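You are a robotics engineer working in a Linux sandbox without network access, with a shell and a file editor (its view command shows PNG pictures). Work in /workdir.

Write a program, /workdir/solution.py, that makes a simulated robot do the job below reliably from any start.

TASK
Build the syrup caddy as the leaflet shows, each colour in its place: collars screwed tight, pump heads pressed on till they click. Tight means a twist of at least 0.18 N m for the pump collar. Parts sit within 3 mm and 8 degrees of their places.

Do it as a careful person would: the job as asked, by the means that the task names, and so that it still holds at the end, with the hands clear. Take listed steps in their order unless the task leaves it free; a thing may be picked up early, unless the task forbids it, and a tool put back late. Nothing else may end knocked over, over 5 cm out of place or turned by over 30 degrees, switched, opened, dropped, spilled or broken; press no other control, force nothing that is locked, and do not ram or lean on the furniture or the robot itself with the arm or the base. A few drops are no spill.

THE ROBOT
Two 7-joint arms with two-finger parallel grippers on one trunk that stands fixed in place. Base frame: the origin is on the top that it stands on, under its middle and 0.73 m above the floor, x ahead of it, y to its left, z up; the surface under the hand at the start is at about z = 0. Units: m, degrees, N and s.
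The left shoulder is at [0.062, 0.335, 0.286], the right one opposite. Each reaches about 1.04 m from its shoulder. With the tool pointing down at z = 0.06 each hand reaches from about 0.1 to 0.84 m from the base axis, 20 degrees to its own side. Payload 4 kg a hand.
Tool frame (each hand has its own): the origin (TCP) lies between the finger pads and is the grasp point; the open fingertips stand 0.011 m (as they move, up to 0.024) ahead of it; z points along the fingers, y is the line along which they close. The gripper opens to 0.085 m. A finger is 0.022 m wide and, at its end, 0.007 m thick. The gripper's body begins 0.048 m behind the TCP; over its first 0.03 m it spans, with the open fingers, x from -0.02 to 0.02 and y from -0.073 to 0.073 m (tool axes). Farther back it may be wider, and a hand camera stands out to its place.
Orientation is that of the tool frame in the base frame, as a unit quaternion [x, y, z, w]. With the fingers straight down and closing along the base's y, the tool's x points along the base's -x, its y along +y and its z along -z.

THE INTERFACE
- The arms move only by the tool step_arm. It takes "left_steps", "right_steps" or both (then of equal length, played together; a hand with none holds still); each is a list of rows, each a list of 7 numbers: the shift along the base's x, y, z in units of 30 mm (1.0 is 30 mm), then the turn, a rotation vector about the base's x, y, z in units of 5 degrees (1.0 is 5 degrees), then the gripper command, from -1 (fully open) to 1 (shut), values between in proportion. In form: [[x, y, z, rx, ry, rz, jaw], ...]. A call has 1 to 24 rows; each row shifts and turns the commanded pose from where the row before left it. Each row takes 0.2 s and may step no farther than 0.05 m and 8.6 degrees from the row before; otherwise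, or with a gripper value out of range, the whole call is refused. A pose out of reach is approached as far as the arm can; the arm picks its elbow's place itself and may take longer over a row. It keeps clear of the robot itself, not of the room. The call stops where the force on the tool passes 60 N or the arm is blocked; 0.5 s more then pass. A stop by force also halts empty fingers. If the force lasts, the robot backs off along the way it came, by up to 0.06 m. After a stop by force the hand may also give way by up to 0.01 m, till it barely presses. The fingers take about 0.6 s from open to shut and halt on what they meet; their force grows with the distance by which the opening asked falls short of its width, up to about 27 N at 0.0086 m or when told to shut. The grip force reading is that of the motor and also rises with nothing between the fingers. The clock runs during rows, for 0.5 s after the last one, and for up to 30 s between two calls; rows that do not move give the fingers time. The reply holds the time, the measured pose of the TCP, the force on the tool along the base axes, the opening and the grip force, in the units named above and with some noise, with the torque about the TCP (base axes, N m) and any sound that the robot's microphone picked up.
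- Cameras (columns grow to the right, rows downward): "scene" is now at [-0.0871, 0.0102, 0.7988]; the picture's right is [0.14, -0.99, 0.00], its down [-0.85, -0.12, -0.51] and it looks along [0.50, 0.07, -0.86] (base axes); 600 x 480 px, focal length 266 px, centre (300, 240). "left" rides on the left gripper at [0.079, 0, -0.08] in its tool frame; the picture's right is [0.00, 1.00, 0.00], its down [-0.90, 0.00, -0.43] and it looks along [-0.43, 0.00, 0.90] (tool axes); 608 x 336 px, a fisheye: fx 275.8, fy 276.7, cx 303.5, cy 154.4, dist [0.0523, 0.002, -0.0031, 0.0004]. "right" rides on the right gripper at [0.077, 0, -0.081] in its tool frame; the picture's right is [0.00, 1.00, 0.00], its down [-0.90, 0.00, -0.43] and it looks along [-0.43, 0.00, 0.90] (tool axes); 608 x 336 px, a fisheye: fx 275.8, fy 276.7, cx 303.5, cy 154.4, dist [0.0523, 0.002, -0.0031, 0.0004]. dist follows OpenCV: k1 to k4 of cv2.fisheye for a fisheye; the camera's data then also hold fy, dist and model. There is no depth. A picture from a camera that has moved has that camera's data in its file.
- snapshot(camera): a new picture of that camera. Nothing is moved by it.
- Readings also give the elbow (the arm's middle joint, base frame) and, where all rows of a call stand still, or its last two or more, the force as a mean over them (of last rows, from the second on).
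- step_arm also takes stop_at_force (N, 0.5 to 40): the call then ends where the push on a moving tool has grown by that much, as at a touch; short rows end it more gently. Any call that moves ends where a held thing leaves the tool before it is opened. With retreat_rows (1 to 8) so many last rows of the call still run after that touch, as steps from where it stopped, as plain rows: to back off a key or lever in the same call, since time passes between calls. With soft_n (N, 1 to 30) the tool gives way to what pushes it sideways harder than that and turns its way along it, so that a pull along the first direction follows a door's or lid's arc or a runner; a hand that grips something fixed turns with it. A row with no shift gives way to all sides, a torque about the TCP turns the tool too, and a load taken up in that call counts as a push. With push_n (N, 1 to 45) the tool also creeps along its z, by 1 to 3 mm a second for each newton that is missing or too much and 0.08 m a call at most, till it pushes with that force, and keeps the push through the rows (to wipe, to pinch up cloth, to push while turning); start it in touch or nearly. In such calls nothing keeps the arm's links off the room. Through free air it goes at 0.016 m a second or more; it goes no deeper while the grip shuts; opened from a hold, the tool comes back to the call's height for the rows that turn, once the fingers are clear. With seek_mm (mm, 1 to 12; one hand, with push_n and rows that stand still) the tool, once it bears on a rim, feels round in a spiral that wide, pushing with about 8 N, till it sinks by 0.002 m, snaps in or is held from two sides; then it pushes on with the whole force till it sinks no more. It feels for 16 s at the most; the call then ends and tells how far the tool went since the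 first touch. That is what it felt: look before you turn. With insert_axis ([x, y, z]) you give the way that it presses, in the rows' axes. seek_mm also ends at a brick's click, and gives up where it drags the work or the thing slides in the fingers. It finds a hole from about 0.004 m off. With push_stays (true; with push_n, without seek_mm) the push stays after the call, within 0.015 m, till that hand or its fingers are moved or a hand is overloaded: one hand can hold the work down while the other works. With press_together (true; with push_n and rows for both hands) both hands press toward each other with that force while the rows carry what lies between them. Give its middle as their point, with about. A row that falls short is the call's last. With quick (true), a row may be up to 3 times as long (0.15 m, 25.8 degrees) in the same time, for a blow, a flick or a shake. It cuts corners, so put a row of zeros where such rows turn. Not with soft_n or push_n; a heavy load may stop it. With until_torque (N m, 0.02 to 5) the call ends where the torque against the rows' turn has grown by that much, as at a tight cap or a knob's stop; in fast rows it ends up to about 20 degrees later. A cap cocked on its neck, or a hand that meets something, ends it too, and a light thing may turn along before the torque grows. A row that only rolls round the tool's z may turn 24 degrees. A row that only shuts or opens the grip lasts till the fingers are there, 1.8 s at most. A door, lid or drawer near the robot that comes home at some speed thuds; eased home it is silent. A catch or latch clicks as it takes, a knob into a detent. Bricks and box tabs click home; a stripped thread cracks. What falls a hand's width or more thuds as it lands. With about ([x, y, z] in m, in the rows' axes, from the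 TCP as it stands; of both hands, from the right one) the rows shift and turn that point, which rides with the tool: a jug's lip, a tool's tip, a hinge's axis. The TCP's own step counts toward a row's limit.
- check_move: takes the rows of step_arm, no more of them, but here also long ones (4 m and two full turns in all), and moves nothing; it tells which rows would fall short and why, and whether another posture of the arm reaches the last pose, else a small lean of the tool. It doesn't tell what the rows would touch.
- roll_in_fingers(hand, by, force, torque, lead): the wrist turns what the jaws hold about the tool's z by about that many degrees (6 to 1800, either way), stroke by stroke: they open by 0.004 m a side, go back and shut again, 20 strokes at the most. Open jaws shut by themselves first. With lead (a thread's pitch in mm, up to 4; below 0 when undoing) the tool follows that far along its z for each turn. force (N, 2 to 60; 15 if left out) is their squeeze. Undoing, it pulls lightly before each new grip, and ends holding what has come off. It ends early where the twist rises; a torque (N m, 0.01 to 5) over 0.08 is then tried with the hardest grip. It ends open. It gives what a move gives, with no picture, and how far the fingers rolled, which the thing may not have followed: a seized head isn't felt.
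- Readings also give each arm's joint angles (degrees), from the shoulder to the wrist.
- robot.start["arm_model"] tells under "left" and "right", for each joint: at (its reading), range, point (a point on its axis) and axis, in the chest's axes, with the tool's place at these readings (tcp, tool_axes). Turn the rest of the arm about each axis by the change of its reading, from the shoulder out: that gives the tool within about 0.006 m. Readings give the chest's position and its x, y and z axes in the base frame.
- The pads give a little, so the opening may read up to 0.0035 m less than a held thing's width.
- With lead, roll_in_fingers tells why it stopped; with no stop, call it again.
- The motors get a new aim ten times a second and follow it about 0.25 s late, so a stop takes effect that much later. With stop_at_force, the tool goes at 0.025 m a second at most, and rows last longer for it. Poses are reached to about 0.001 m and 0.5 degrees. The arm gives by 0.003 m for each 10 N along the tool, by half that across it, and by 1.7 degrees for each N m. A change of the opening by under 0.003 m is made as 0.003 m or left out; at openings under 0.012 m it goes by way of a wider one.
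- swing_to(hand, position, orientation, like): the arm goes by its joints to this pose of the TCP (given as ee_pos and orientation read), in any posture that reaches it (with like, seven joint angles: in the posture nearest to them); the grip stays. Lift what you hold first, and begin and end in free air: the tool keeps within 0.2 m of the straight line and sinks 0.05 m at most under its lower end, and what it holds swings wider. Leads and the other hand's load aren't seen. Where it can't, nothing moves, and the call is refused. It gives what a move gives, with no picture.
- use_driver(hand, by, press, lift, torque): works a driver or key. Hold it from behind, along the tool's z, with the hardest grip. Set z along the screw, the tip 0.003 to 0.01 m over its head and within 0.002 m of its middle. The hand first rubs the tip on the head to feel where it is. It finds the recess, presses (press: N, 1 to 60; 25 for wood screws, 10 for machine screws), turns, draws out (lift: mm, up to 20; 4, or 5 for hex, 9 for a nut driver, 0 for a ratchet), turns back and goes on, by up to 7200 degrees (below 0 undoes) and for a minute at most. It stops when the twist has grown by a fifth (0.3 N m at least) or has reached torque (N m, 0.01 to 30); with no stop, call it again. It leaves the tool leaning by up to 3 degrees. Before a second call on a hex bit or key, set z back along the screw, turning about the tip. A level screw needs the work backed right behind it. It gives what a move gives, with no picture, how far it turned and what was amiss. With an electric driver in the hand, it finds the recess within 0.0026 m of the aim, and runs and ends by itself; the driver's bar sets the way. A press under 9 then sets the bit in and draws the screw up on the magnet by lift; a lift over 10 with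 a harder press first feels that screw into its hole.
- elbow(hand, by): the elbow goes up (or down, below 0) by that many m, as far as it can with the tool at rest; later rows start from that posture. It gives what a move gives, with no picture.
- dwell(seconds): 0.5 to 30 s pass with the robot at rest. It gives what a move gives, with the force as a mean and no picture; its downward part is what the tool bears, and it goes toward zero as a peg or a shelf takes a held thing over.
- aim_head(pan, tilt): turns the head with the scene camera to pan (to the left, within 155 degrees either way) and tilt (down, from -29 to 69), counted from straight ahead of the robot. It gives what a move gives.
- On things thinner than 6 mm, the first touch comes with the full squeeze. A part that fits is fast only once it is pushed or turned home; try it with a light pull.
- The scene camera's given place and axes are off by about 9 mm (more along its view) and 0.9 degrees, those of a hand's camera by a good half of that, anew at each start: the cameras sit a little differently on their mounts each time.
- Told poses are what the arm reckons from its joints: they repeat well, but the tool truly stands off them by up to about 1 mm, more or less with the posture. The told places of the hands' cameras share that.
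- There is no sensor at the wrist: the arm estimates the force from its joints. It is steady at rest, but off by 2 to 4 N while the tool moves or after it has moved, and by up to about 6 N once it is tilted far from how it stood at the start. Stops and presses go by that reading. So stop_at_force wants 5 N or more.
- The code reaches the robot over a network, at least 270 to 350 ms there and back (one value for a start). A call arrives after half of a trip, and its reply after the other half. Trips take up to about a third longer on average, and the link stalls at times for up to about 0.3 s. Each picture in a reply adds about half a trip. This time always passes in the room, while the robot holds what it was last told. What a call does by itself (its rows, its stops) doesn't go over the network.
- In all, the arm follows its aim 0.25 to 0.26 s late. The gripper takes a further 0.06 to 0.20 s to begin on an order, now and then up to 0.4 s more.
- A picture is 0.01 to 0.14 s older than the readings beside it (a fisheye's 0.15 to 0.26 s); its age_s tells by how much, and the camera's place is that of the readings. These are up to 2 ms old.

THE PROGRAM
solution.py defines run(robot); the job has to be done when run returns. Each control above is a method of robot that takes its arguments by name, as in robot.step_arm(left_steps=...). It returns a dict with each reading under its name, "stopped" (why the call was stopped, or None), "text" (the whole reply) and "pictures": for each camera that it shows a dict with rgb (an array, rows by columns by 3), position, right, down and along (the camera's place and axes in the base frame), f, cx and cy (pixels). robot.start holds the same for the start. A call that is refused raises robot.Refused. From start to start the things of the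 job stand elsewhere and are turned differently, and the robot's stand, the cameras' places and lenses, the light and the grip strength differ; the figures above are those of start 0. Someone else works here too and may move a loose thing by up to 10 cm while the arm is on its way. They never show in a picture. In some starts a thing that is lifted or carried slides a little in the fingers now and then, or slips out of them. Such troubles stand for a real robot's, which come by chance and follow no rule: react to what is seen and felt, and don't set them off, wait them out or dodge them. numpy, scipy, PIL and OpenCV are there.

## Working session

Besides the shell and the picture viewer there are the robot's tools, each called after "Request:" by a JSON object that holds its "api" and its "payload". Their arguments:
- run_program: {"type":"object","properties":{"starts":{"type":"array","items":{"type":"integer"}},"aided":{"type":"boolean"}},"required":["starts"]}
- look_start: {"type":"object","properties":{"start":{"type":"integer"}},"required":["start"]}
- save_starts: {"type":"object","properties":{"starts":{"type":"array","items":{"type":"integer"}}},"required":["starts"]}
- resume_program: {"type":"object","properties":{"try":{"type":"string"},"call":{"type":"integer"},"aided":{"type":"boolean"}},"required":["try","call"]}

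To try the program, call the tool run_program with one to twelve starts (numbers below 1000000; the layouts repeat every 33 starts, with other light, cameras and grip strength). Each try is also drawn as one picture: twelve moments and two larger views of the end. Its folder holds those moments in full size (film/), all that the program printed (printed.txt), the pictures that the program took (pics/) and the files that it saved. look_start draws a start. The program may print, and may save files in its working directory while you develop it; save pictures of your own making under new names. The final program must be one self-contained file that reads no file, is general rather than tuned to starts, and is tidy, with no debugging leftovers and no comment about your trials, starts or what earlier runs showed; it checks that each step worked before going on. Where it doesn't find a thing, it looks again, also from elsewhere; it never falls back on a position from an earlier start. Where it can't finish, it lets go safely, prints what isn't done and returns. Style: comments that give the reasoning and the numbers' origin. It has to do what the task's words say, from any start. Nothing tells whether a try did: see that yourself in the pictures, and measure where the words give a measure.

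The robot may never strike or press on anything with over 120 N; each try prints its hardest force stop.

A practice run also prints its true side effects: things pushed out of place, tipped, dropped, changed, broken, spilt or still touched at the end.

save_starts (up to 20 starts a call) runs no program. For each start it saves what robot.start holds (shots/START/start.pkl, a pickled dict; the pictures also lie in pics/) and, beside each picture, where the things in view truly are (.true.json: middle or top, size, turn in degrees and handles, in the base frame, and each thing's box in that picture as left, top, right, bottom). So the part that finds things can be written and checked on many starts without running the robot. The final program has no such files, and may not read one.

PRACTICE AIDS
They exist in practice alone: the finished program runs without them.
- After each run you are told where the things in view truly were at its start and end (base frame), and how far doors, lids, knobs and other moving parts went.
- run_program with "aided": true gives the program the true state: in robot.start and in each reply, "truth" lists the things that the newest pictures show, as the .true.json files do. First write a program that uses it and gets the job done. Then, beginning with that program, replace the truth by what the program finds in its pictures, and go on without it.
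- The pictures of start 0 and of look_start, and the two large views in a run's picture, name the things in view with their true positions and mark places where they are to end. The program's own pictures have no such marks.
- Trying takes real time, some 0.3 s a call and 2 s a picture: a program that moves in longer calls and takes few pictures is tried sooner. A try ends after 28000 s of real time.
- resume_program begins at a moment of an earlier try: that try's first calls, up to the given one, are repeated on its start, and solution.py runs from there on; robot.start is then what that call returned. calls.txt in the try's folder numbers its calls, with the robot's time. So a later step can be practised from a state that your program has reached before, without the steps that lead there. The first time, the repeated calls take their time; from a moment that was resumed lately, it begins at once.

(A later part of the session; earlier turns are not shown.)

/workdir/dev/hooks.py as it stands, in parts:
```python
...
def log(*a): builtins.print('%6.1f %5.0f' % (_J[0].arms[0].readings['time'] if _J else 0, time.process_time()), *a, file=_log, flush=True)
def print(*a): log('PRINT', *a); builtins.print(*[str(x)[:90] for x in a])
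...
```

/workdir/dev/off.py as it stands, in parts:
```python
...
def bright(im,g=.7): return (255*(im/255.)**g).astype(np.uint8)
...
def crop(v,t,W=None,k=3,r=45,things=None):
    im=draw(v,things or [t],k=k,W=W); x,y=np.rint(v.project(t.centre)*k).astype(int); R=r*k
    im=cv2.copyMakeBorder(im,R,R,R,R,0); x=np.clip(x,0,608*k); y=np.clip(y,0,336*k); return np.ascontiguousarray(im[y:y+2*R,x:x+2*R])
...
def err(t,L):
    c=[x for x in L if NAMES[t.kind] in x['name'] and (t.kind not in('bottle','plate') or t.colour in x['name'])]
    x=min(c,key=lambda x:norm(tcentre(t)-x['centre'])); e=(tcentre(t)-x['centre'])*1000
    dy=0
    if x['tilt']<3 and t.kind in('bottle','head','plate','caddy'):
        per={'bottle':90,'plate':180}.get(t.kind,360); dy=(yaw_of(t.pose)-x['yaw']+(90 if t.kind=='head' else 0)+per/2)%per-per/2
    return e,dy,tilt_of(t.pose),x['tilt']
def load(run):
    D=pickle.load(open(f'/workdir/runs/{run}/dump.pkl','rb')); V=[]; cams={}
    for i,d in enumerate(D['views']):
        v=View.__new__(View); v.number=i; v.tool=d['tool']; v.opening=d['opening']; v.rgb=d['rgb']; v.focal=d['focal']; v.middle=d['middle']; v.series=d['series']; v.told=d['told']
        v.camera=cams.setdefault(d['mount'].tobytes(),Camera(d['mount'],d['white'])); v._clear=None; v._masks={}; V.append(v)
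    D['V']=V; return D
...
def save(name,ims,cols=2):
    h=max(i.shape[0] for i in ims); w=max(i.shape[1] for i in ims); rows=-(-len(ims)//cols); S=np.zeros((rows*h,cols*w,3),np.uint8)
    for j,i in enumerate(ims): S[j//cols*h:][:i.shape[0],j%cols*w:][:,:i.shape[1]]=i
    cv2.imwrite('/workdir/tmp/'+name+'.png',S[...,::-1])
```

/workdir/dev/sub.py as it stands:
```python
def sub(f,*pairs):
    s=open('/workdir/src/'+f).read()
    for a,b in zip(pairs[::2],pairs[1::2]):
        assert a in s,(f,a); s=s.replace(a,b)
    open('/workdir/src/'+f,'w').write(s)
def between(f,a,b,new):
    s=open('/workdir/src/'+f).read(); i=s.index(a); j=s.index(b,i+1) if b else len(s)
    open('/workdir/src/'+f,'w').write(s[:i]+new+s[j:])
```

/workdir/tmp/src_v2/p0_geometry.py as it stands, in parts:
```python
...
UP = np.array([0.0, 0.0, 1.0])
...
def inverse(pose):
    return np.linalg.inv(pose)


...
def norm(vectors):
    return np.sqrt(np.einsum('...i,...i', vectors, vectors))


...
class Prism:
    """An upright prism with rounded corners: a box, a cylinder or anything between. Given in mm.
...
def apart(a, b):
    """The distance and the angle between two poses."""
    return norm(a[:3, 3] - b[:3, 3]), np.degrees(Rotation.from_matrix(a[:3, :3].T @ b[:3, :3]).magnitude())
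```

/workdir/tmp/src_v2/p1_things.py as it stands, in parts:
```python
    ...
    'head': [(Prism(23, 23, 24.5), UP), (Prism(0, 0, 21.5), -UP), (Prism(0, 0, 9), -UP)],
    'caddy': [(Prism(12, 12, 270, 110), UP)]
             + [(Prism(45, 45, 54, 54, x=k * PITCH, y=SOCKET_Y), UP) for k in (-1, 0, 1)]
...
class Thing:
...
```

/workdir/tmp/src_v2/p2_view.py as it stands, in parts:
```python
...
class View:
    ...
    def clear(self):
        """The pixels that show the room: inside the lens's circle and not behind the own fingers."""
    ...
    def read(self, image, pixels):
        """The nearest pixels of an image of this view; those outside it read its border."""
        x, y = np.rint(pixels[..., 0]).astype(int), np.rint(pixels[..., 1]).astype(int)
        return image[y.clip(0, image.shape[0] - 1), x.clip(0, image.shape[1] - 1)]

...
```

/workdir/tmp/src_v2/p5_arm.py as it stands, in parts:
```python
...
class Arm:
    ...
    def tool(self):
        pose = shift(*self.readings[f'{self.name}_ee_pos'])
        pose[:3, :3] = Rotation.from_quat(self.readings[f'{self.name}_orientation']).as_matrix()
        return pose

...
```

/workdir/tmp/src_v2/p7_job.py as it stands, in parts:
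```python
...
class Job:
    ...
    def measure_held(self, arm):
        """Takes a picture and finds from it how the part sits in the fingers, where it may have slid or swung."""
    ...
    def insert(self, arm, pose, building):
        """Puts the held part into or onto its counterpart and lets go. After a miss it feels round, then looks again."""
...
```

```bash
cd /workdir; cat > tmp/a.py <<'E'
import sys; sys.path.insert(0,'dev')
from off import *
D=load('014_start0')
for i in (34,35,36,37):
    print(i,[(x['name'],np.round(np.array(x['centre'])*1000).tolist(),x['tilt']) for x in D['truths'][i] if 'syrup pump' in x['name'] or 'tube' in x['name']])
save('a',[bright(D['V'][i].rgb) for i in (34,35,36,37)])
print([ (k,c,np.round(p[:3,3]*1000).tolist()) for k,c,p in D['things'] if k in('tube','pump')])
E
OMP_NUM_THREADS=1 python3 tmp/a.py; W=190 dev/L 014_start1 1672 1735 ' sw ' | cut -c1-190
```

```text
34 [('syrup pump', [255.0, -149.0, 78.0], 0), ('syrup pump', [341.0, -146.0, 78.0], 0), ('syrup pump', [427.0, -143.0, 78.0], 0)]
35 [('syrup pump', [255.0, -150.0, 78.0], 0), ('syrup pump', [340.0, -146.0, 78.0], 0), ('syrup pump', [427.0, -143.0, 78.0], 3)]
36 [('syrup pump', [255.0, -150.0, 78.0], 0), ('syrup pump', [340.0, -146.0, 78.0], 0), ('syrup pump', [427.0, -143.0, 78.0], 3)]
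37 [('syrup pump', [255.0, -150.0, 78.0], 0), ('syrup pump', [340.0, -146.0, 78.0], 0), ('syrup pump', [427.0, -143.0, 78.0], 3)]
[('pump', 'white', [365.0, 149.0, 22.0]), ('tube', 'grey', [339.0, -147.0, 9.0]), ('pump', 'white', [351.0, 60.0, 23.0]), ('tube', 'grey', [253.0, -150.0, 9.0]), ('tube', 'grey', [427.0, -144.0, 9.0]), ('pump', 'white', [382.0, 124.0, 3.0])]
1672 539 st r {4} [308.1 37.7 96.8|t152.3 y-179.8] F [2.0, -1.9, 2.0] w 0.06 
1672 fit metal caddy v135 [379.5 -49.6 0.2|t0.3 y-90.2] -> [379.5 -49.4 0.3|t0.4 y-90.3] share 0.61
1672 = measure_seat (lime plate v135) -> [340.0 38.9 12.9|t0.4 y-90.3] caddy [379.5 -49.4 0.3|t0.4 y-90.3] ERR[-0.6  0.7 -0.2] true t0 y-90.0
1672 fit lime plate v135 [340.0 38.9 12.9|t0.4 y-90.3] -> [340.1 38.5 13.4|t0.3 y-90.0] share 0.79
1672 = check (lime plate v135) -> None [340.1 38.5 13.4|t0.3 y-90.0] ERR[0.  0.5 0.4] true t0 y90.0
1672 CK 16 call 540
1672 > build_in (mango plate)
1672 = to_pick (mango plate) -> (right G(0, 25, 90) build [339.5 -49.1 13.1|t0.4 y-90.3]) 
1674 541 st r {1} [307.2 38.3 96.3|t152.5 y-179.9] F [2.0, -1.9, 1.8] w 0.06 
1676 542 st r {4} [307.6 37.5 222.4|t152.5 y-179.9] F [1.0, -1.2, 1.5] w 0.06 
1679 543 sw r [487.3 -96.3 243.7|t163.2 y88.7] F [1.7, -1.4, 1.2] w 0.06 
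1682 544 sw r [481.9 -386.4 221.0|t155.0 y-1.7] F [0.8, -1.6, 2.2] w 0.06 
1689 546 st r {22, sf: 12} [481.6 -386.1 93.6|t154.9 y-1.7] F [2.8, -0.7, 1.9] w 0.06 
1689 fit mango plate v137 [454.9 -385.6 9.3|t0.1 y88.3] -> [454.2 -385.8 9.3|t0.1 y87.7] share 0.62
1689 = confirm (mango plate v137) -> True [454.2 -385.8 9.3|t0.1 y87.7] ERR[-1.8  0.2  0.3] true t0 y-92.0
1691 548 st r {1} [481.0 -386.8 93.5|t155.2 y-2.4] F [2.1, -1.1, 1.9] w 0.06 
1694 549 st r {13, sf: 9} [460.4 -385.8 48.0|t155.0 y-2.4] F [1.7, -0.2, 2.0] w 0.06 
1696 550 st r {1} [460.6 -385.9 47.9|t155.0 y-2.4] F [1.8, -0.1, 2.0] w 0.0459 
1699 551 st r {10} [460.4 -385.8 240.1|t155.2 y-2.4] F [0.9, 1.8, 1.0] w 0.0459 
1699 fit mango plate v138 [454.1 -385.4 201.5|t0.2 y87.5] -> [452.9 -385.3 201.6|t1.0 y87.6] share 0.69
1699 search mango plate v138 [454.1 -385.4 201.5|t0.2 y87.5] -> [450.4 -385.6 200.1|t5.7 y89.4] share 0.87
1699 = measure_held (right) -> v138 [450.4 -385.6 200.1|t5.7 y89.4] ERR[-2.9  0.7 -1. ] true t0 y-92.0 inhand [7.7 0.3 40.5|t160.8 y-91.3]
1699 = to_go_on (right) -> (stage [370.5 -384.4 9.1|t0.1 y88.3]) 
1699 > set_down (right [370.5 -384.4 9.1|t0.1 y88.3])
1699 > insert (right [370.5 -384.4 9.1|t0.1 y88.3] False)
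1704 553 sw r [375.9 -385.1 241.9|t160.7 y-2.9] F [0.4, 0.3, 1.9] w 0.0459 
1711 554 st r {24, sf: 12} [376.3 -385.1 103.2|t160.9 y-3.0] F [0.2, -1.3, 2.5] w 0.0459 
1713 555 st r {4, sf: 12} [376.9 -385.1 80.1|t161.1 y-3.0] F [2.0, 0.0, 2.5] w 0.0459 
1713 fit mango plate v139 [371.1 -384.4 39.3|t0.3 y88.5] -> [370.8 -384.2 39.4|t0.3 y88.5] share 0.87
1713 search mango plate v139 [371.1 -384.4 39.3|t0.3 y88.5] -> [370.8 -384.2 39.4|t0.2 y88.3] share 0.88
1713 = measure_held (right) -> v139 [370.8 -384.2 39.4|t0.3 y88.5] ERR[-3.2 -0.2 -1.6] true t6 y-93.0 inhand [7.4 0.1 40.5|t160.8 y-91.4]
1715 557 st r {3, sf: 12} [376.1 -385.6 64.7|t160.8 y-3.4] F [2.0, -0.9, 2.4] w 0.0459 
1717 558 st r {8, sf: 8} [375.9 -385.7 57.3|t160.8 y-3.4] F [2.4, -0.6, 2.7] w 0.0459 stopped in row 6 (right hand): the force on the tool changed by as much as was asked; the commanded pose
1719 559 st r {5, sf: 8} [376.6 -385.5 57.4|t160.7 y-3.3] F [1.5, -0.3, 2.7] w 0.0459 stopped in row 3 (right hand): the force on the tool changed by as much as was asked; the commanded pose
1719 = lower (right [370.5 -384.4 9.1|t0.1 y88.3] 0.009 8) -> None high 7.7
1725 560 st r {2, 'push_n': 8, 'seek_mm': 4, 'insert_axis': [0, 0, -1]} [377.2 -388.8 48.5|t160.9 y-3.4] F [1.0, -0.4, 2.7] w 0.0459 stopped in row 2 (right hand): it sank and bears again, o
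1725 = feel_in (8) -> right joints allow a turn about the tool's z of: [250.0, -240.0] | the right tool went since the first touch: [0.0011, -0.0031, -0.0091] | stopped in row 2 (right hand)
1726 561 st r {1} [377.2 -388.7 48.4|t160.9 y-3.4] F [0.9, 0.1, 2.0] w 0.06 
1728 562 st r {4} [393.8 -389.8 95.9|t161.0 y-3.3] F [1.4, -0.9, 1.9] w 0.06 
1728 = to_pick (mango plate) -> (right G(0, 25, 90) build [339.5 -49.1 13.1|t0.4 y-90.3]) 
1733 564 st r {1} [393.8 -390.0 95.6|t160.9 y-3.4] F [1.3, -0.7, 1.8] w 0.06 
```

View /workdir/tmp/a.png

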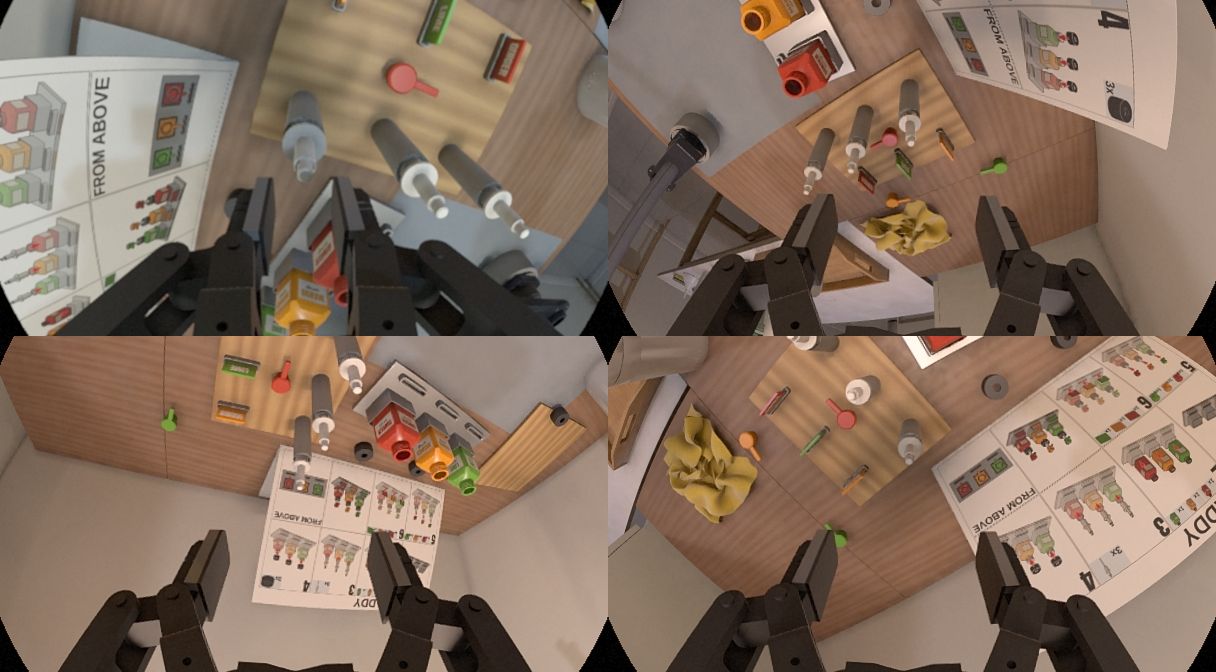

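```bash
cd /workdir; cat > tmp/a.py <<'E'
import sys; sys.path.insert(0,'dev')
from off import *
ims=[]
for run,ns in (('014_start1',(137,138,139)),):
  D=load(run)
  for n in ns:
    v=D['V'][n]
    for f in D['fits']:
        if f[0]==n and f[1]=='plate':
            ims.append(crop(v,Thing(f[1],f[2],f[4]),k=3,r=62)); print(n,f[5])
    
save('a',ims,3)
E
OMP_NUM_THREADS=1 python3 tmp/a.py; grep -hE "measure_held" runs/01[34]_start*/log.txt | grep -c .; for f in runs/01[34]_start*; do grep -E -B2 "= measure_held" $f/log.txt | grep -A1 -E "search .* plate" | grep measure_held | sed -E 's/.*v[0-9]+ \[[^|]*\|(t[0-9.]+)[^]]*\] (ERR\[[^]]*\]) true (t[0-9]+).*/\1 \2 \3/' | awk '{t=substr($1,2); u=substr($NF,2); if (t-u>2.5||u-t>2.5) print}' | tr '\n' ';' | sed "s|^|$f: |"; done | cut -c1-600
```

```text
137 0.6166687153139181
138 0.6900528529241212
138 0.8748416067675934
139 0.8724986780718319
139 0.8762459628138468
508
runs/013_start14: t4.7 ERR[ 2.  -0.9  2.4] t0;t4.8 ERR[ 2.1 -1.   3.3] t0;runs/013_start2: t5.6 ERR[ 0.4 -1.5  0.7] t1;t0.4 ERR[ 0.  -2.1  0.9] t6;t10.0 ERR[ 0.5 -1.6  1.5] t16;t0.2 ERR[-0.5 -0.4  1.9] t6;runs/014_start1: t5.7 ERR[-2.9  0.7 -1. ] t0;t0.3 ERR[-3.2 -0.2 -1.6] t6;runs/014_start12: t6.0 ERR[-0.5 -0.8 -1.8] t1;t0.4 ERR[-0.5 -0.9 -2. ] t6;t1.0 ERR[ 5.1 -0.1  1.3] t17;t0.5 ERR[-4.4  0.7  1.5] t16;t2.6 ERR[-6.2  2.1  2.3] t15;t0.2 ERR[-5.8  2.3  2.2] t18;t0.2 ERR[-7.6  1.9  3.2] t16;t0.4 ERR[-7.   2.6  3.1] t18;runs/014_start4: t4.9 ERR[-1.4  0.7 -0.6] t0;t0.6 ERR[ 2.1  1.1 -1.4] t5;r
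```

View /workdir/tmp/a.png

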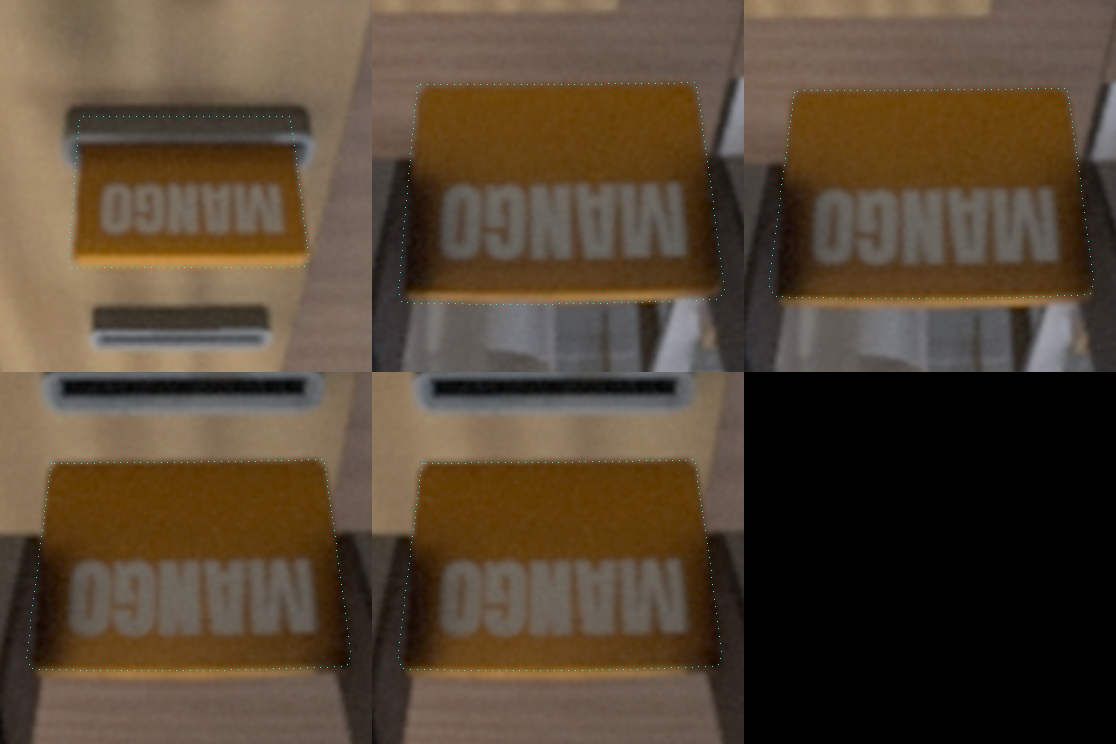

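```bash
cd /workdir; cat > dev/held.py <<'E'
"""re-run measure_held on logged pictures: held.py kind run..."""
from off import *
import re
class A:
    def look(s): return s.v
def cases(run):
    D=load(run); ns=[int(m) for m in re.findall(r'= measure_held \(\w+\) -> v(\d+)',open(f'/workdir/runs/{run}/log.txt').read())]
    last={}
    for n in ns:
        fs=[f for f in D['fits'] if f[0]==n]; f=fs[0]; v=D['V'][n]; g=inverse(f[3])@v.tool
        cont=f[1:3] in last and any(apart(g,x)[0]<1e-4 for x in last[f[1:3]])
        last[f[1:3]]=[inverse(x[4])@v.tool for x in fs if x[1]==f[1]]
        yield D,n,v,f[1],f[2],g,cont
if __name__=='__main__':
    E=[]
    for run in sys.argv[2:]:
        prev=None; out=[]
        for D,n,v,kind,col,g,cont in cases(run):
            if kind!=sys.argv[1]: continue
            a=A(); a.v=v; a.tool=v.tool; a.grasp=prev if cont and prev is not None else g; a.held=Thing(kind,col,a.tool@inverse(a.grasp))
            Job.measure_held(None,a); prev=a.grasp
            try: e,dy,t,tt=err(a.held,D['truths'][n])
            except Exception: continue
            E.append((norm(e),abs(t-tt)))
            if norm(e)>3.5 or abs(t-tt)>3: out.append('v%d%s %s %s t%.0f/%d'%(n,'+'*cont,col[0],e.round(1),t,tt))
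        if out: print(run,'; '.join(out))
    E=np.array(E); print(len(E),'mean',E.mean(0).round(2),'p90',np.percentile(E,90,0).round(2))
E
cd dev; export OMP_NUM_THREADS=1; R=$(cd ../runs; ls -d 01[34]_start*); time python3 held.py plate $R
cd ..; python3 - <<'E'
import sys; sys.path.insert(0,'dev')
from sub import *
sub('src/p1_things.py',"""    'caddy': [(Prism(12, 12, 270, 110), UP)]""","""    'plate': [(Prism(36, 36, 46, 4), UP)],
    'caddy': [(Prism(12, 12, 270, 110), UP)]""")
E
cd dev;  python3 held.py plate $R
```

```text
013_start14 v109 m [ 2.  -0.9  2.4] t5/0; v110+ m [ 2.1 -1.   3.3] t5/0
013_start2 v112 m [ 0.4 -1.5  0.7] t6/1; v113+ m [ 0.  -2.1  0.9] t0/6; v117 m [ 0.5 -1.6  1.5] t10/16; v118+ m [-0.5 -0.4  1.9] t0/6
014_start1 v128 g [-4.2  1.1 -0.6] t2/0; v129+ g [ 3.4 -0.6 -1.5] t1/3; v133 l [-5.2  0.5 -1.2] t1/0; v134+ l [ 3.8  0.2 -1.8] t0/2; v138 m [-2.9  0.7 -1. ] t6/0; v139+ m [-3.2 -0.2 -1.6] t0/6
014_start12 v97 g [ 4.   0.9 -0.8] t0/1; v98+ g [ 3.7 -0.1 -1.3] t1/0; v107 m [-0.5 -0.8 -1.8] t6/1; v108+ m [-0.5 -0.9 -2. ] t0/6; v112 m [ 5.1 -0.1  1.3] t1/17; v113+ m [-4.4  0.7  1.5] t1/16; v114+ m [-6.2  2.1  2.3] t3/15; v115+ m [-5.8  2.3  2.2] t0/18; v116+ m [-7.6  1.9  3.2] t0/16; v117+ m [-7.   2.6  3.1] t0/18
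014_start4 v110+ g [ 3.7  0.  -1. ] t1/1; v119 m [-1.4  0.7 -0.6] t5/0; v120+ m [ 2.1  1.1 -1.4] t1/5
014_start5 v92 g [-3.4  0.1  1.1] t0/0; v97 l [-4.3 -0.1  0. ] t0/0
014_start6 v105+ g [ 3.7 -0.2  0.3] t0/1; v114 m [-0.3  0.5  1. ] t8/0; v115+ m [-0.5  1.1  1.6] t0/8; v119 m [-0.2  0.6  2. ] t8/16; v120+ m [-0.5 -0.4  1. ] t0/9
90 mean [2.71 2.58] p90 [4.2  7.64]
013_start14 v109 m [ 2.  -0.9  2.4] t5/0; v110+ m [ 2.1 -1.   3.3] t5/0
013_start2 v112 m [ 0.4 -1.5  0.7] t6/1; v113+ m [ 0.  -2.1  0.9] t0/6; v117 m [ 0.5 -1.6  1.5] t10/16; v118+ m [-0.5 -0.4  1.9] t0/6
014_start1 v128 g [-4.2  1.1 -0.6] t2/0; v129+ g [ 3.4 -0.6 -1.5] t1/3; v133 l [-5.2  0.5 -1.2] t1/0; v134+ l [ 3.8  0.2 -1.8] t0/2; v138 m [-2.9  0.7 -1. ] t6/0; v139+ m [-3.2 -0.2 -1.6] t0/6
014_start12 v97 g [ 4.   0.9 -0.8] t0/1; v98+ g [ 3.7 -0.1 -1.3] t1/0; v107 m [-0.5 -0.8 -1.8] t6/1; v108+ m [-0.5 -0.9 -2. ] t0/6; v112 m [ 5.1 -0.1  1.3] t1/17; v113+ m [-4.4  0.7  1.5] t1/16; v114+ m [-6.2  2.1  2.3] t3/15; v115+ m [-5.8  2.3  2.2] t0/18; v116+ m [-7.6  1.9  3.2] t0/16; v117+ m [-7.   2.6  3.1] t0/18
014_start4 v110+ g [ 3.7  0.  -1. ] t1/1; v119 m [-1.4  0.7 -0.6] t5/0; v120+ m [ 2.1  1.1 -1.4] t1/5
014_start5 v92 g [-3.4  0.1  1.1] t0/0; v97 l [-4.3 -0.1  0. ] t0/0
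014_start6 v105+ g [ 3.7 -0.2  0.3] t0/1; v114 m [-0.3  0.5  1. ] t8/0; v115+ m [-0.5  1.1  1.6] t0/8; v119 m [-0.2  0.6  2. ] t8/16; v120+ m [-0.5 -0.4  1. ] t0/9
90 mean [2.71 2.58] p90 [4.2  7.64]
real	0m37.899s
user	0m29.538s
sys	0m2.016s
Traceback (most recent call last):
  File "<stdin>", line 3, in <module>
  File "/workdir/dev/sub.py", line 2, in sub
    s=open('/workdir/src/'+f).read()
      ~~~~^^^^^^^^^^^^^^^^^^^
FileNotFoundError: [Errno 2] No such file or directory: '/workdir/src/src/p1_things.py'
```

```bash
cd /workdir; export OMP_NUM_THREADS=1; R=$(cd runs; ls -d 01[34]_start*); python3 - <<'E'
import sys; sys.path.insert(0,'dev')
from sub import *
sub('p1_things.py',"""    'caddy': [(Prism(12, 12, 270, 110), UP)]""","""    'plate': [(Prism(36, 36, 46, 4), UP)],
    'caddy': [(Prism(12, 12, 270, 110), UP)]""")
E
cd dev;  python3 held.py plate $R; cat > ../tmp/a.py <<'E'
import sys; sys.path.insert(0,'/workdir/dev')
from held import *
ims=[]
for run,ns in (('014_start1',(128,133)),('014_start12',(97,112,113)),('014_start6',(114,))):
    for D,n,v,kind,col,g,cont in cases(run):
        if n in ns:
            a=A(); a.v=v; a.tool=v.tool; a.grasp=g; a.held=Thing(kind,col,a.tool@inverse(a.grasp)); Job.measure_held(None,a)
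            ims.append(crop(v,a.held,k=3,r=75))
save('a',ims,3)
E
python3 ../tmp/a.py
```

```text
013_start2 v117 m [-0.1 -1.5  1.2] t12/16; v118+ m [ 0.3 -0.6  1.7] t2/6
014_start1 v133 l [-4.2  0.4 -0.9] t1/0
014_start11 v115+ l [ 3.6  1.7 -0.1] t2/0
014_start12 v93+ g [ 3.4  1.8 -1.6] t2/0; v97 g [ 4.1  0.9 -0.8] t1/1; v98+ g [ 3.8 -0.1 -1.2] t1/0; v112 m [-0.2 -0.9 -1. ] t12/17; v113+ m [ 1.   2.4 -0.7] t11/16; v114+ m [ 0.3  3.2 -0.4] t10/15; v115+ m [ 0.7  3.5 -0.4] t11/18; v116+ m [-1.3  3.4  0.4] t11/16; v117+ m [-0.8  4.   0.4] t11/18; v156 m [-3.9  0.2 -7.1] t93/90; v157+ m [ 1.3  3.4 -6.7] t46/42
014_start24 v99 g [ 5.6 -0.  -1.5] t3/0
014_start4 v110+ g [ 3.9 -0.  -0.9] t2/1
014_start5 v92 g [-3.4  0.1  1.1] t1/0; v93+ g [ 4.1 -0.1 -2. ] t13/0; v97 l [-4.2 -0.1 -0. ] t0/0
014_start6 v104 g [-3.4  0.4  0.5] t0/0; v105+ g [ 3.8 -0.2  0.4] t1/1; v119 m [ 2.1 -0.   2.9] t4/16; v120+ m [-5.5  1.5  2.4] t8/9
90 mean [2.66 1.45] p90 [4.13 4.28]
```

View /workdir/tmp/a.png

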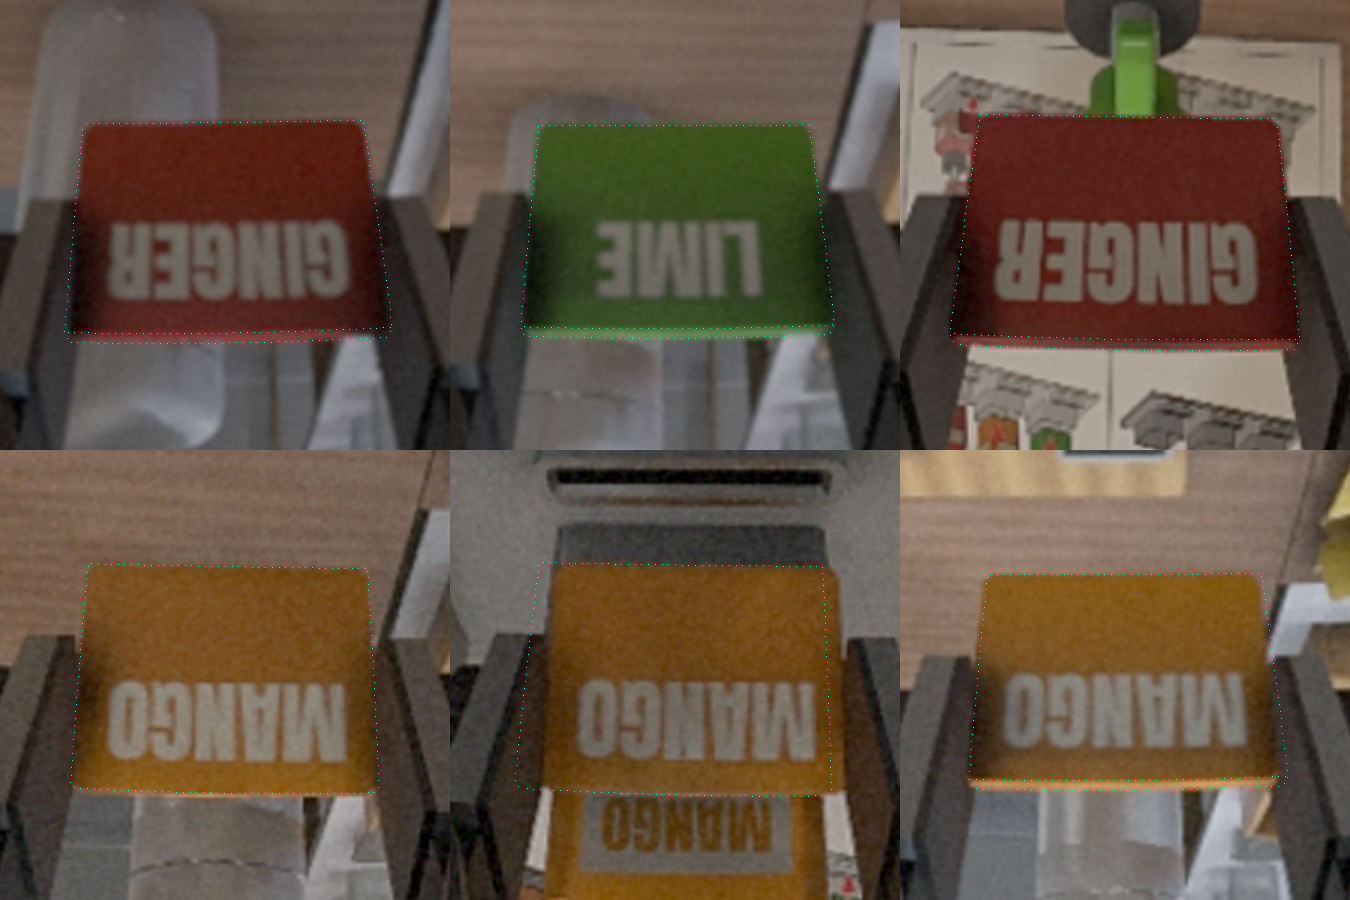

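```bash
cd /workdir; export OMP_NUM_THREADS=1; cat > tmp/a.py <<'E'
import sys; sys.path.insert(0,'/workdir/dev')
from held import *
import collections
for run in sys.argv[1:]:
    E=collections.defaultdict(list); Q=collections.defaultdict(list)
    for D,n,v,kind,col,g,cont in cases(run):
        if cont: continue
        fs=[f for f in D['fits'] if f[0]==n]
        hand='l' if v.camera is D['V'][0].camera else 'r'
        for S,pose in ((E,fs[0][4]),(Q,fs[0][3])):
            try: e,dy,t,tt=err(Thing(kind,col,pose),D['truths'][n])
            except Exception: continue
            S[hand,kind].append(e@v.tool[:3,:3])
    print(run,' '.join('%s%s%s>%s'%(h,k[:2],np.median(Q[h,k],0).round().astype(int),np.median(E[h,k],0).round().astype(int)) for h,k in sorted(E)).replace('[ ','[').replace('  ',' '))
E
python3 tmp/a.py $(cd runs; ls -d 013_start{2,14,16} 014_start*); python3 - <<'E'
import json,glob
for f in glob.glob('/workdir/shots/1/pics/*scene*.true.json')[:1]:
    d=json.load(open(f)); d=d['things'] if isinstance(d,dict) else d
    for x in d:
        if 'plate' in x['name'] or 'head' in x['name']: print(x)
E
```

```text
013_start14 lbo[0 0 -1]>[-1 0 -2] lco[-1 0 -1]>[-2 0 -1] rbo[0 0 -2]>[-1 0 -1] rco[-1 0 1]>[-2 0 1] rhe[1 0 -1]>[0 1 -1] rpl[-2 0 1]>[-2 0 1] rpu[-1 0 -1]>[-1 0 -1]
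013_start16 lbo[0 -1 -1]>[0 0 -1] lco[-1 0 0]>[-1 0 0] lpu[0 -1 0]>[-1 -1 0] rbo[0 -1 -1]>[0 0 -1] rhe[1 -1 -1]>[1 0 -1] rpl[-1 0 0]>[-2 -1 0] rpu[-1 -1 -1]>[-1 -1 -1]
013_start2 lbo[-2 0 0]>[-3 1 0] lco[-1 0 -2]>[-2 0 -2] lpl[-1 0 1]>[-1 1 1] rbo[1 0 -2]>[0 -1 -2] rco[-1 0 -2]>[-1 1 -1] rhe[1 0 -2]>[1 0 -1] rpl[-2 1 1]>[-2 1 1] rpu[-2 1 -1]>[-2 1 -1]
014_start0 lbo[-1 0 -1]>[-2 1 0] lpu[1 0 0]>[1 1 0] rbo[0 0 0]>[0 1 -1]
014_start1 lbo[-1 0 -1]>[-2 0 0] lco[0 0 -1]>[-1 0 -1] lpu[0 1 0]>[-1 0 0] rbo[1 -1 0]>[1 0 0] rco[-1 0 1]>[-1 0 1] rhe[0 0 -1]>[0 1 -1] rpl[-1 0 0]>[-2 -1 0] rpu[0 0 0]>[0 0 0]
014_start11 lbo[-1 0 -1]>[-1 1 -1] lhe[1 1 0]>[1 2 1] lpu[1 0 0]>[1 0 0] rbo[0 1 -4]>[0 0 -4] rco[1 0 0]>[0 0 1] rpl[-1 0 0]>[-2 0 1] rpu[0 0 0]>[0 0 0]
014_start12 lbo[-1 0 -2]>[-1 1 -1] lco[0 -1 0]>[0 0 1] lhe[0 0 1]>[0 1 1] lpl[-1 0 1]>[-1 1 1] rbo[-1 0 0]>[-2 1 0] rco[0 0 2]>[-1 0 2] rhe[2 1 0]>[4 2 0] rpl[1 0 0]>[1 0 0] rpu[0 0 0]>[1 0 0]
014_start24 lbo[0 1 -2]>[-1 1 -1] lhe[-1 -1 0]>[-2 -1 0] lpl[-1 0 0]>[-1 0 0] lpu[0 1 0]>[0 2 0] rbo[1 0 -2]>[0 0 -2] rco[0 0 0]>[-1 1 0] rhe[1 0 -2]>[1 1 -2] rpl[1 0 0]>[0 1 0] rpu[1 0 -1]>[1 1 -1]
014_start30 lbo[0 0 -2]>[-1 0 -2] lco[-1 -1 0]>[-1 -1 0] lhe[-1 0 1]>[-2 0 1] lpu[-1 1 -1]>[-1 1 -1] rbo[-2 1 0]>[-2 2 0] rco[-1 0 0]>[-2 1 1] rhe[-4 -2 0]>[-2 -2 0] rpu[0 0 -1]>[0 0 -1]
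014_start4 lbo[-1 0 -1]>[-1 1 -1] lco[0 1 0]>[-1 1 1] lhe[-1 0 2]>[-1 0 2] lpl[-2 0 1]>[-2 0 1] lpu[1 0 -1]>[1 0 -1] rbo[-2 0 1]>[-2 0 0] rco[0 1 0]>[-1 1 0] rhe[-1 0 -1]>[0 0 -1] rpl[0 0 -1]>[-1 0 0] rpu[0 -1 -1]>[0 -2 -1]
014_start5 lbo[-1 0 -2]>[-2 1 -2] lhe[1 1 -2]>[0 1 -2] rbo[1 -1 -2]>[1 0 -2] rco[-2 0 1]>[-3 0 1] rhe[0 1 -1]>[-1 2 -1] rpl[-2 -1 1]>[-4 0 1] rpu[-2 -1 -1]>[-2 -1 0]
014_start6 lbo[-2 0 -2]>[-1 0 -2] lco[1 -1 -1]>[0 0 -1] rbo[0 0 -4]>[-1 0 -4] rco[-1 0 -1]>[-2 0 -1] rhe[0 -1 -2]>[0 -2 -2] rpl[0 0 -1]>[-1 0 -1] rpu[-1 1 -1]>[-1 1 -1]
014_start8 lbo[-1 0 -1]>[-2 1 -1] lco[0 0 1]>[0 1 1] lhe[1 0 -1]>[1 1 0] lpu[2 0 0]>[1 0 0] rco[0 0 1]>[-2 0 2] rpl[-1 0 0]>[-1 0 0] rpu[0 0 -1]>[1 0 -1]
{'name': 'lime name plate', 'centre': [0.37, -0.383, 0.027], 'size': [0.046, 0.004, 0.036], 'yaw': -92.0, 'tilt': 0, 'foot_top_z': [0.009, 0.045], 'box': [405, 333, 427, 365]}
{'name': 'mango name plate', 'centre': [0.456, -0.386, 0.027], 'size': [0.046, 0.004, 0.036], 'yaw': -92.0, 'tilt': 0, 'foot_top_z': [0.009, 0.045], 'box': [449, 308, 472, 339]}
{'name': 'ginger name plate', 'centre': [0.284, -0.38, 0.027], 'size': [0.046, 0.004, 0.036], 'yaw': -92.0, 'tilt': 0, 'foot_top_z': [0.009, 0.045], 'box': [359, 359, 379, 392]}
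{'name': 'pump head', 'centre': [0.498, -0.09, 0.012], 'size': [0.028, 0.054, 0.023], 'yaw': 153.0, 'tilt': 0, 'foot_top_z': [0.0, 0.023], 'box': [369, 169, 385, 198]}
{'name': 'pump head', 'centre': [0.612, -0.308, 0.012], 'size': [0.028, 0.054, 0.023], 'yaw': 13.0, 'tilt': 0, 'foot_top_z': [0.0, 0.023]}
{'name': 'pump head', 'centre': [0.372, -0.321, 0.021], 'size': [0.028, 0.054, 0.023], 'yaw': -92.0, 'tilt': 0, 'foot_top_z': [0.009, 0.032], 'box': [378, 304, 409, 327]}
```

```bash
cd /workdir; export OMP_NUM_THREADS=1; cat > tmp/a.py <<'E'
import sys; sys.path.insert(0,'/workdir/dev')
from held import *
rec=[]
of,os_=M.fit,M.search
def fit2(*a,**k):
    r=of(*a,**k)
    if sys._getframe(1).f_code.co_name=='measure_held': rec.append(r)
    return r
def s2(*a,**k):
    r=os_(*a,**k); rec.append(r); return r
M.fit,M.search=fit2,s2
rows=[]
for run in sys.argv[1:]:
    prev=None
    for D,n,v,kind,col,g,cont in cases(run):
        a=A(); a.v=v; a.tool=v.tool; a.grasp=prev if cont and prev is not None else g; a.held=Thing(kind,col,a.tool@inverse(a.grasp))
        rec.clear(); Job.measure_held(None,a); prev=a.grasp
        b=max(rec[1:],key=lambda r:r[1])
        try: es=[err(Thing(kind,col,r[0]),D['truths'][n]) for r in (rec[0],b)]
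        except Exception: continue
        if b[1]>rec[0][1]+0.12 or norm(es[0][0])>5 or abs(es[0][2]-es[0][3])>4:
            print(run[:3]+run[9:],'v%d%s'%(n,'+'*cont),kind,col[0],' | '.join('%.2f e%.1f t%.0f/%d'%(r[1],norm(e[0]),e[2],e[3]) for r,e in zip((rec[0],b),es)))
E
python3 tmp/a.py $(cd runs; ls -d 013_start{2,14,16} 014_start{0,1,4}) > tmp/o1 & python3 tmp/a.py $(cd runs; ls -d 014_start{5,6,8,11,12,24,30}) > tmp/o2; wait; cat tmp/o1 tmp/o2 | sort -k3,3 -s
```

```text
0132 v25 bottle l 0.64 e3.4 t0/0 | 0.77 e3.2 t1/0
0141 v24+ bottle g 0.40 e2.4 t1/1 | 0.61 e3.2 t0/1
01411 v36 bottle l 0.60 e2.9 t89/89 | 0.73 e5.7 t92/89
01411 v37+ bottle l 0.49 e5.8 t48/44 | 0.77 e4.7 t43/44
01411 v38 bottle l 0.44 e6.3 t45/44 | 0.74 e3.4 t44/44
01411 v45 bottle m 0.43 e2.1 t39/39 | 0.55 e1.6 t39/39
0146 v23 bottle g 0.44 e3.0 t89/89 | 0.56 e1.6 t94/89
0146 v24+ bottle g 0.41 e3.4 t36/31 | 0.45 e3.8 t36/31
0146 v25 bottle g 0.51 e4.2 t34/31 | 0.73 e2.8 t31/31
01314 v59 collar b 0.55 e1.9 t0/0 | 0.74 e4.6 t1/0
01314 v73 collar b 0.43 e2.5 t14/19 | 0.67 e3.4 t20/19
01316 v57 collar b 0.52 e1.4 t1/0 | 0.66 e4.8 t0/0
01316 v64 collar b 0.43 e2.0 t5/0 | 0.68 e4.2 t1/0
0132 v57 collar b 0.48 e2.4 t0/0 | 0.77 e4.2 t1/0
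0132 v64 collar b 0.59 e2.3 t0/0 | 0.78 e3.2 t0/0
0144 v55 collar b 0.54 e1.2 t0/0 | 0.67 e2.8 t1/0
0144 v69 collar b 0.61 e2.7 t1/0 | 0.74 e5.2 t1/0
0144 v70+ collar b 0.52 e4.1 t1/1 | 0.64 e1.5 t1/1
01411 v65 collar b 0.52 e0.3 t17/18 | 0.75 e2.5 t19/18
01411 v82 collar b 0.49 e0.7 t22/22 | 0.78 e2.5 t23/22
01412 v50 collar b 0.57 e2.0 t23/25 | 0.75 e3.2 t26/25
01412 v57 collar b 0.55 e0.6 t1/0 | 0.80 e3.1 t1/0
01412 v58+ collar b 0.14 e10.2 t0/1 | 0.81 e2.5 t1/1
01430 v50 collar b 0.66 e2.2 t1/0 | 0.83 e4.4 t1/0
01430 v52+ collar b 0.50 e5.7 t1/12 | 0.85 e4.4 t11/12
01430 v65 collar b 0.58 e1.1 t0/0 | 0.78 e4.2 t0/0
01430 v66+ collar b 0.73 e5.3 t1/1 | 0.75 e4.7 t2/1
0145 v56 collar b 0.55 e2.9 t19/21 | 0.69 e3.1 t22/21
0146 v78 collar b 0.59 e0.9 t1/0 | 0.82 e2.3 t2/0
0148 v76 collar b 0.63 e1.7 t1/0 | 0.82 e3.8 t0/0
01314 v80 head g 0.60 e2.7 t0/0 | 0.74 e3.0 t1/0
01314 v85 head l 0.52 e1.8 t0/0 | 0.66 e1.4 t1/0
01316 v72+ head g 0.57 e2.3 t0/1 | 0.71 e2.5 t0/1
01316 v88 head m 0.28 e2.8 t0/0 | 0.60 e1.9 t1/0
0132 v71 head g 0.57 e3.5 t0/0 | 0.79 e1.1 t2/0
0132 v92+ head m 0.69 e1.1 t1/1 | 0.82 e1.1 t2/1
0141 v88 head g 0.43 e1.8 t0/1 | 0.67 e1.8 t8/1
0141 v89+ head g 0.58 e2.3 t0/9 | 0.69 e4.8 t9/9
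0141 v94 head l 0.48 e1.5 t1/0 | 0.66 e2.0 t6/0
0141 v95+ head l 0.63 e1.1 t0/7 | 0.77 e3.6 t8/7
0141 v100 head m 0.45 e1.4 t0/1 | 0.78 e4.2 t1/1
0141 v111 head m 0.55 e1.9 t0/0 | 0.68 e4.6 t1/0
0141 v122 head m 0.45 e1.9 t0/0 | 0.63 e2.9 t8/0
0141 v123+ head m 0.54 e2.4 t1/8 | 0.64 e1.1 t8/8
0144 v84 head g 0.44 e1.4 t1/0 | 0.83 e2.2 t1/0
0144 v90+ head l 0.58 e1.3 t67/67 | 0.79 e5.7 t64/67
0144 v91 head l 0.16 e5.7 t64/68 | 0.69 e2.8 t66/68
01411 v89 head g 0.61 e2.4 t0/0 | 0.76 e3.4 t2/0
01411 v96+ head l 0.64 e1.7 t1/1 | 0.79 e4.2 t2/1
01411 v103 head m 0.55 e1.7 t1/1 | 0.73 e3.2 t1/1
01412 v71 head g 0.18 e5.1 t1/0 | 0.64 e3.9 t7/0
01412 v72+ head g 0.54 e3.6 t0/8 | 0.62 e3.1 t1/8
01412 v79+ head l 0.50 e2.5 t1/1 | 0.69 e3.5 t0/1
01412 v86 head m 0.54 e4.5 t89/89 | 0.73 e3.3 t89/89
01424 v88 head m 0.62 e3.8 t1/0 | 0.77 e3.0 t2/0
01424 v89+ head m 0.31 e1.2 t0/2 | 0.71 e1.8 t1/2
01430 v74 head g 0.36 e2.9 t0/4 | 0.74 e2.7 t3/4
0145 v77 head g 0.53 e4.0 t0/2 | 0.67 e3.7 t5/2
0145 v78+ head g 0.57 e3.2 t0/8 | 0.75 e3.3 t9/8
0145 v87 head m 0.51 e2.1 t0/0 | 0.67 e2.9 t1/0
0146 v99+ head m 0.58 e2.5 t0/0 | 0.80 e2.9 t1/0
0148 v97 head g 0.38 e3.6 t0/0 | 0.77 e2.7 t2/0
0148 v109+ head m 0.58 e0.5 t1/1 | 0.76 e3.8 t1/1
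01314 v109 plate m 0.56 e1.5 t5/0 | 0.90 e2.7 t1/0
0132 v117 plate m 0.32 e2.9 t1/16 | 0.85 e1.9 t12/16
0132 v118+ plate m 0.66 e1.8 t2/6 | 0.66 e2.7 t8/6
0141 v129+ plate g 0.63 e1.6 t3/3 | 0.78 e3.2 t2/3
0141 v133 plate l 0.53 e0.7 t1/0 | 0.82 e4.4 t1/0
0144 v105+ plate g 0.59 e1.5 t1/0 | 0.74 e3.3 t2/0
0144 v119 plate m 0.68 e1.0 t1/0 | 0.83 e1.9 t0/0
01411 v115+ plate l 0.63 e2.7 t0/0 | 0.76 e4.0 t2/0
01412 v92 plate g 0.74 e0.7 t1/0 | 0.87 e3.2 t1/0
01412 v107 plate m 0.68 e1.2 t1/1 | 0.89 e2.1 t1/1
01412 v112 plate m 0.55 e5.2 t1/17 | 0.80 e1.3 t12/17
01412 v113+ plate m 0.69 e2.7 t11/16 | 0.75 e3.6 t12/16
01412 v114+ plate m 0.74 e3.3 t10/15 | 0.81 e4.0 t9/15
01412 v115+ plate m 0.69 e3.6 t11/18 | 0.76 e4.0 t16/18
01412 v116+ plate m 0.76 e3.6 t11/16 | 0.82 e3.2 t14/16
01412 v117+ plate m 0.79 e4.1 t11/18 | 0.83 e3.8 t16/18
01412 v156 plate m 0.56 e1.2 t89/90 | 0.74 e8.1 t93/90
01412 v157+ plate m 0.61 e7.6 t46/42 | 0.63 e8.8 t52/42
01412 v158 plate m 0.40 e1.3 t42/42 | 0.60 e2.0 t42/42
01424 v99 plate g 0.54 e1.7 t0/0 | 0.76 e5.8 t3/0
01424 v100+ plate g 0.56 e6.4 t6/2 | 0.71 e2.6 t4/2
0145 v93+ plate g 0.62 e1.9 t1/0 | 0.75 e4.5 t13/0
0145 v103+ plate m 0.47 e2.6 t0/0 | 0.77 e2.6 t1/0
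0146 v114 plate m 0.61 e3.0 t1/0 | 0.83 e2.1 t2/0
0146 v119 plate m 0.45 e2.4 t0/16 | 0.78 e3.6 t4/16
0146 v120+ plate m 0.49 e3.5 t3/9 | 0.69 e6.2 t8/9
01314 v55+ pump w 0.22 e13.5 t0/18 | 0.68 e5.0 t21/18
0132 v35 pump w 0.56 e1.9 t0/1 | 0.69 e4.8 t2/1
0132 v36+ pump w 0.72 e6.4 t1/1 | 0.76 e5.4 t1/1
0132 v45 pump w 0.51 e2.0 t1/1 | 0.66 e4.5 t2/1
0140 v208+ pump w 0.48 e1.0 t0/1 | 0.60 e5.3 t2/1
0144 v41+ pump w 0.60 e0.4 t0/0 | 0.73 e3.3 t2/0
01412 v40 pump w 0.54 e1.2 t0/0 | 0.66 e4.4 t2/0
01412 v41+ pump w 0.56 e5.4 t1/2 | 0.59 e4.8 t0/2
0148 v41+ pump w 0.30 e0.8 t1/0 | 0.49 e12.7 t20/0
0148 v52+ pump w 0.21 e1.2 t2/1 | 0.42 e5.0 t6/1
0148 v56+ pump w 0.46 e5.1 t0/5 | 0.46 e4.5 t5/5
0148 v57+ pump w 0.46 e4.3 t0/5 | 0.46 e5.1 t0/5
```

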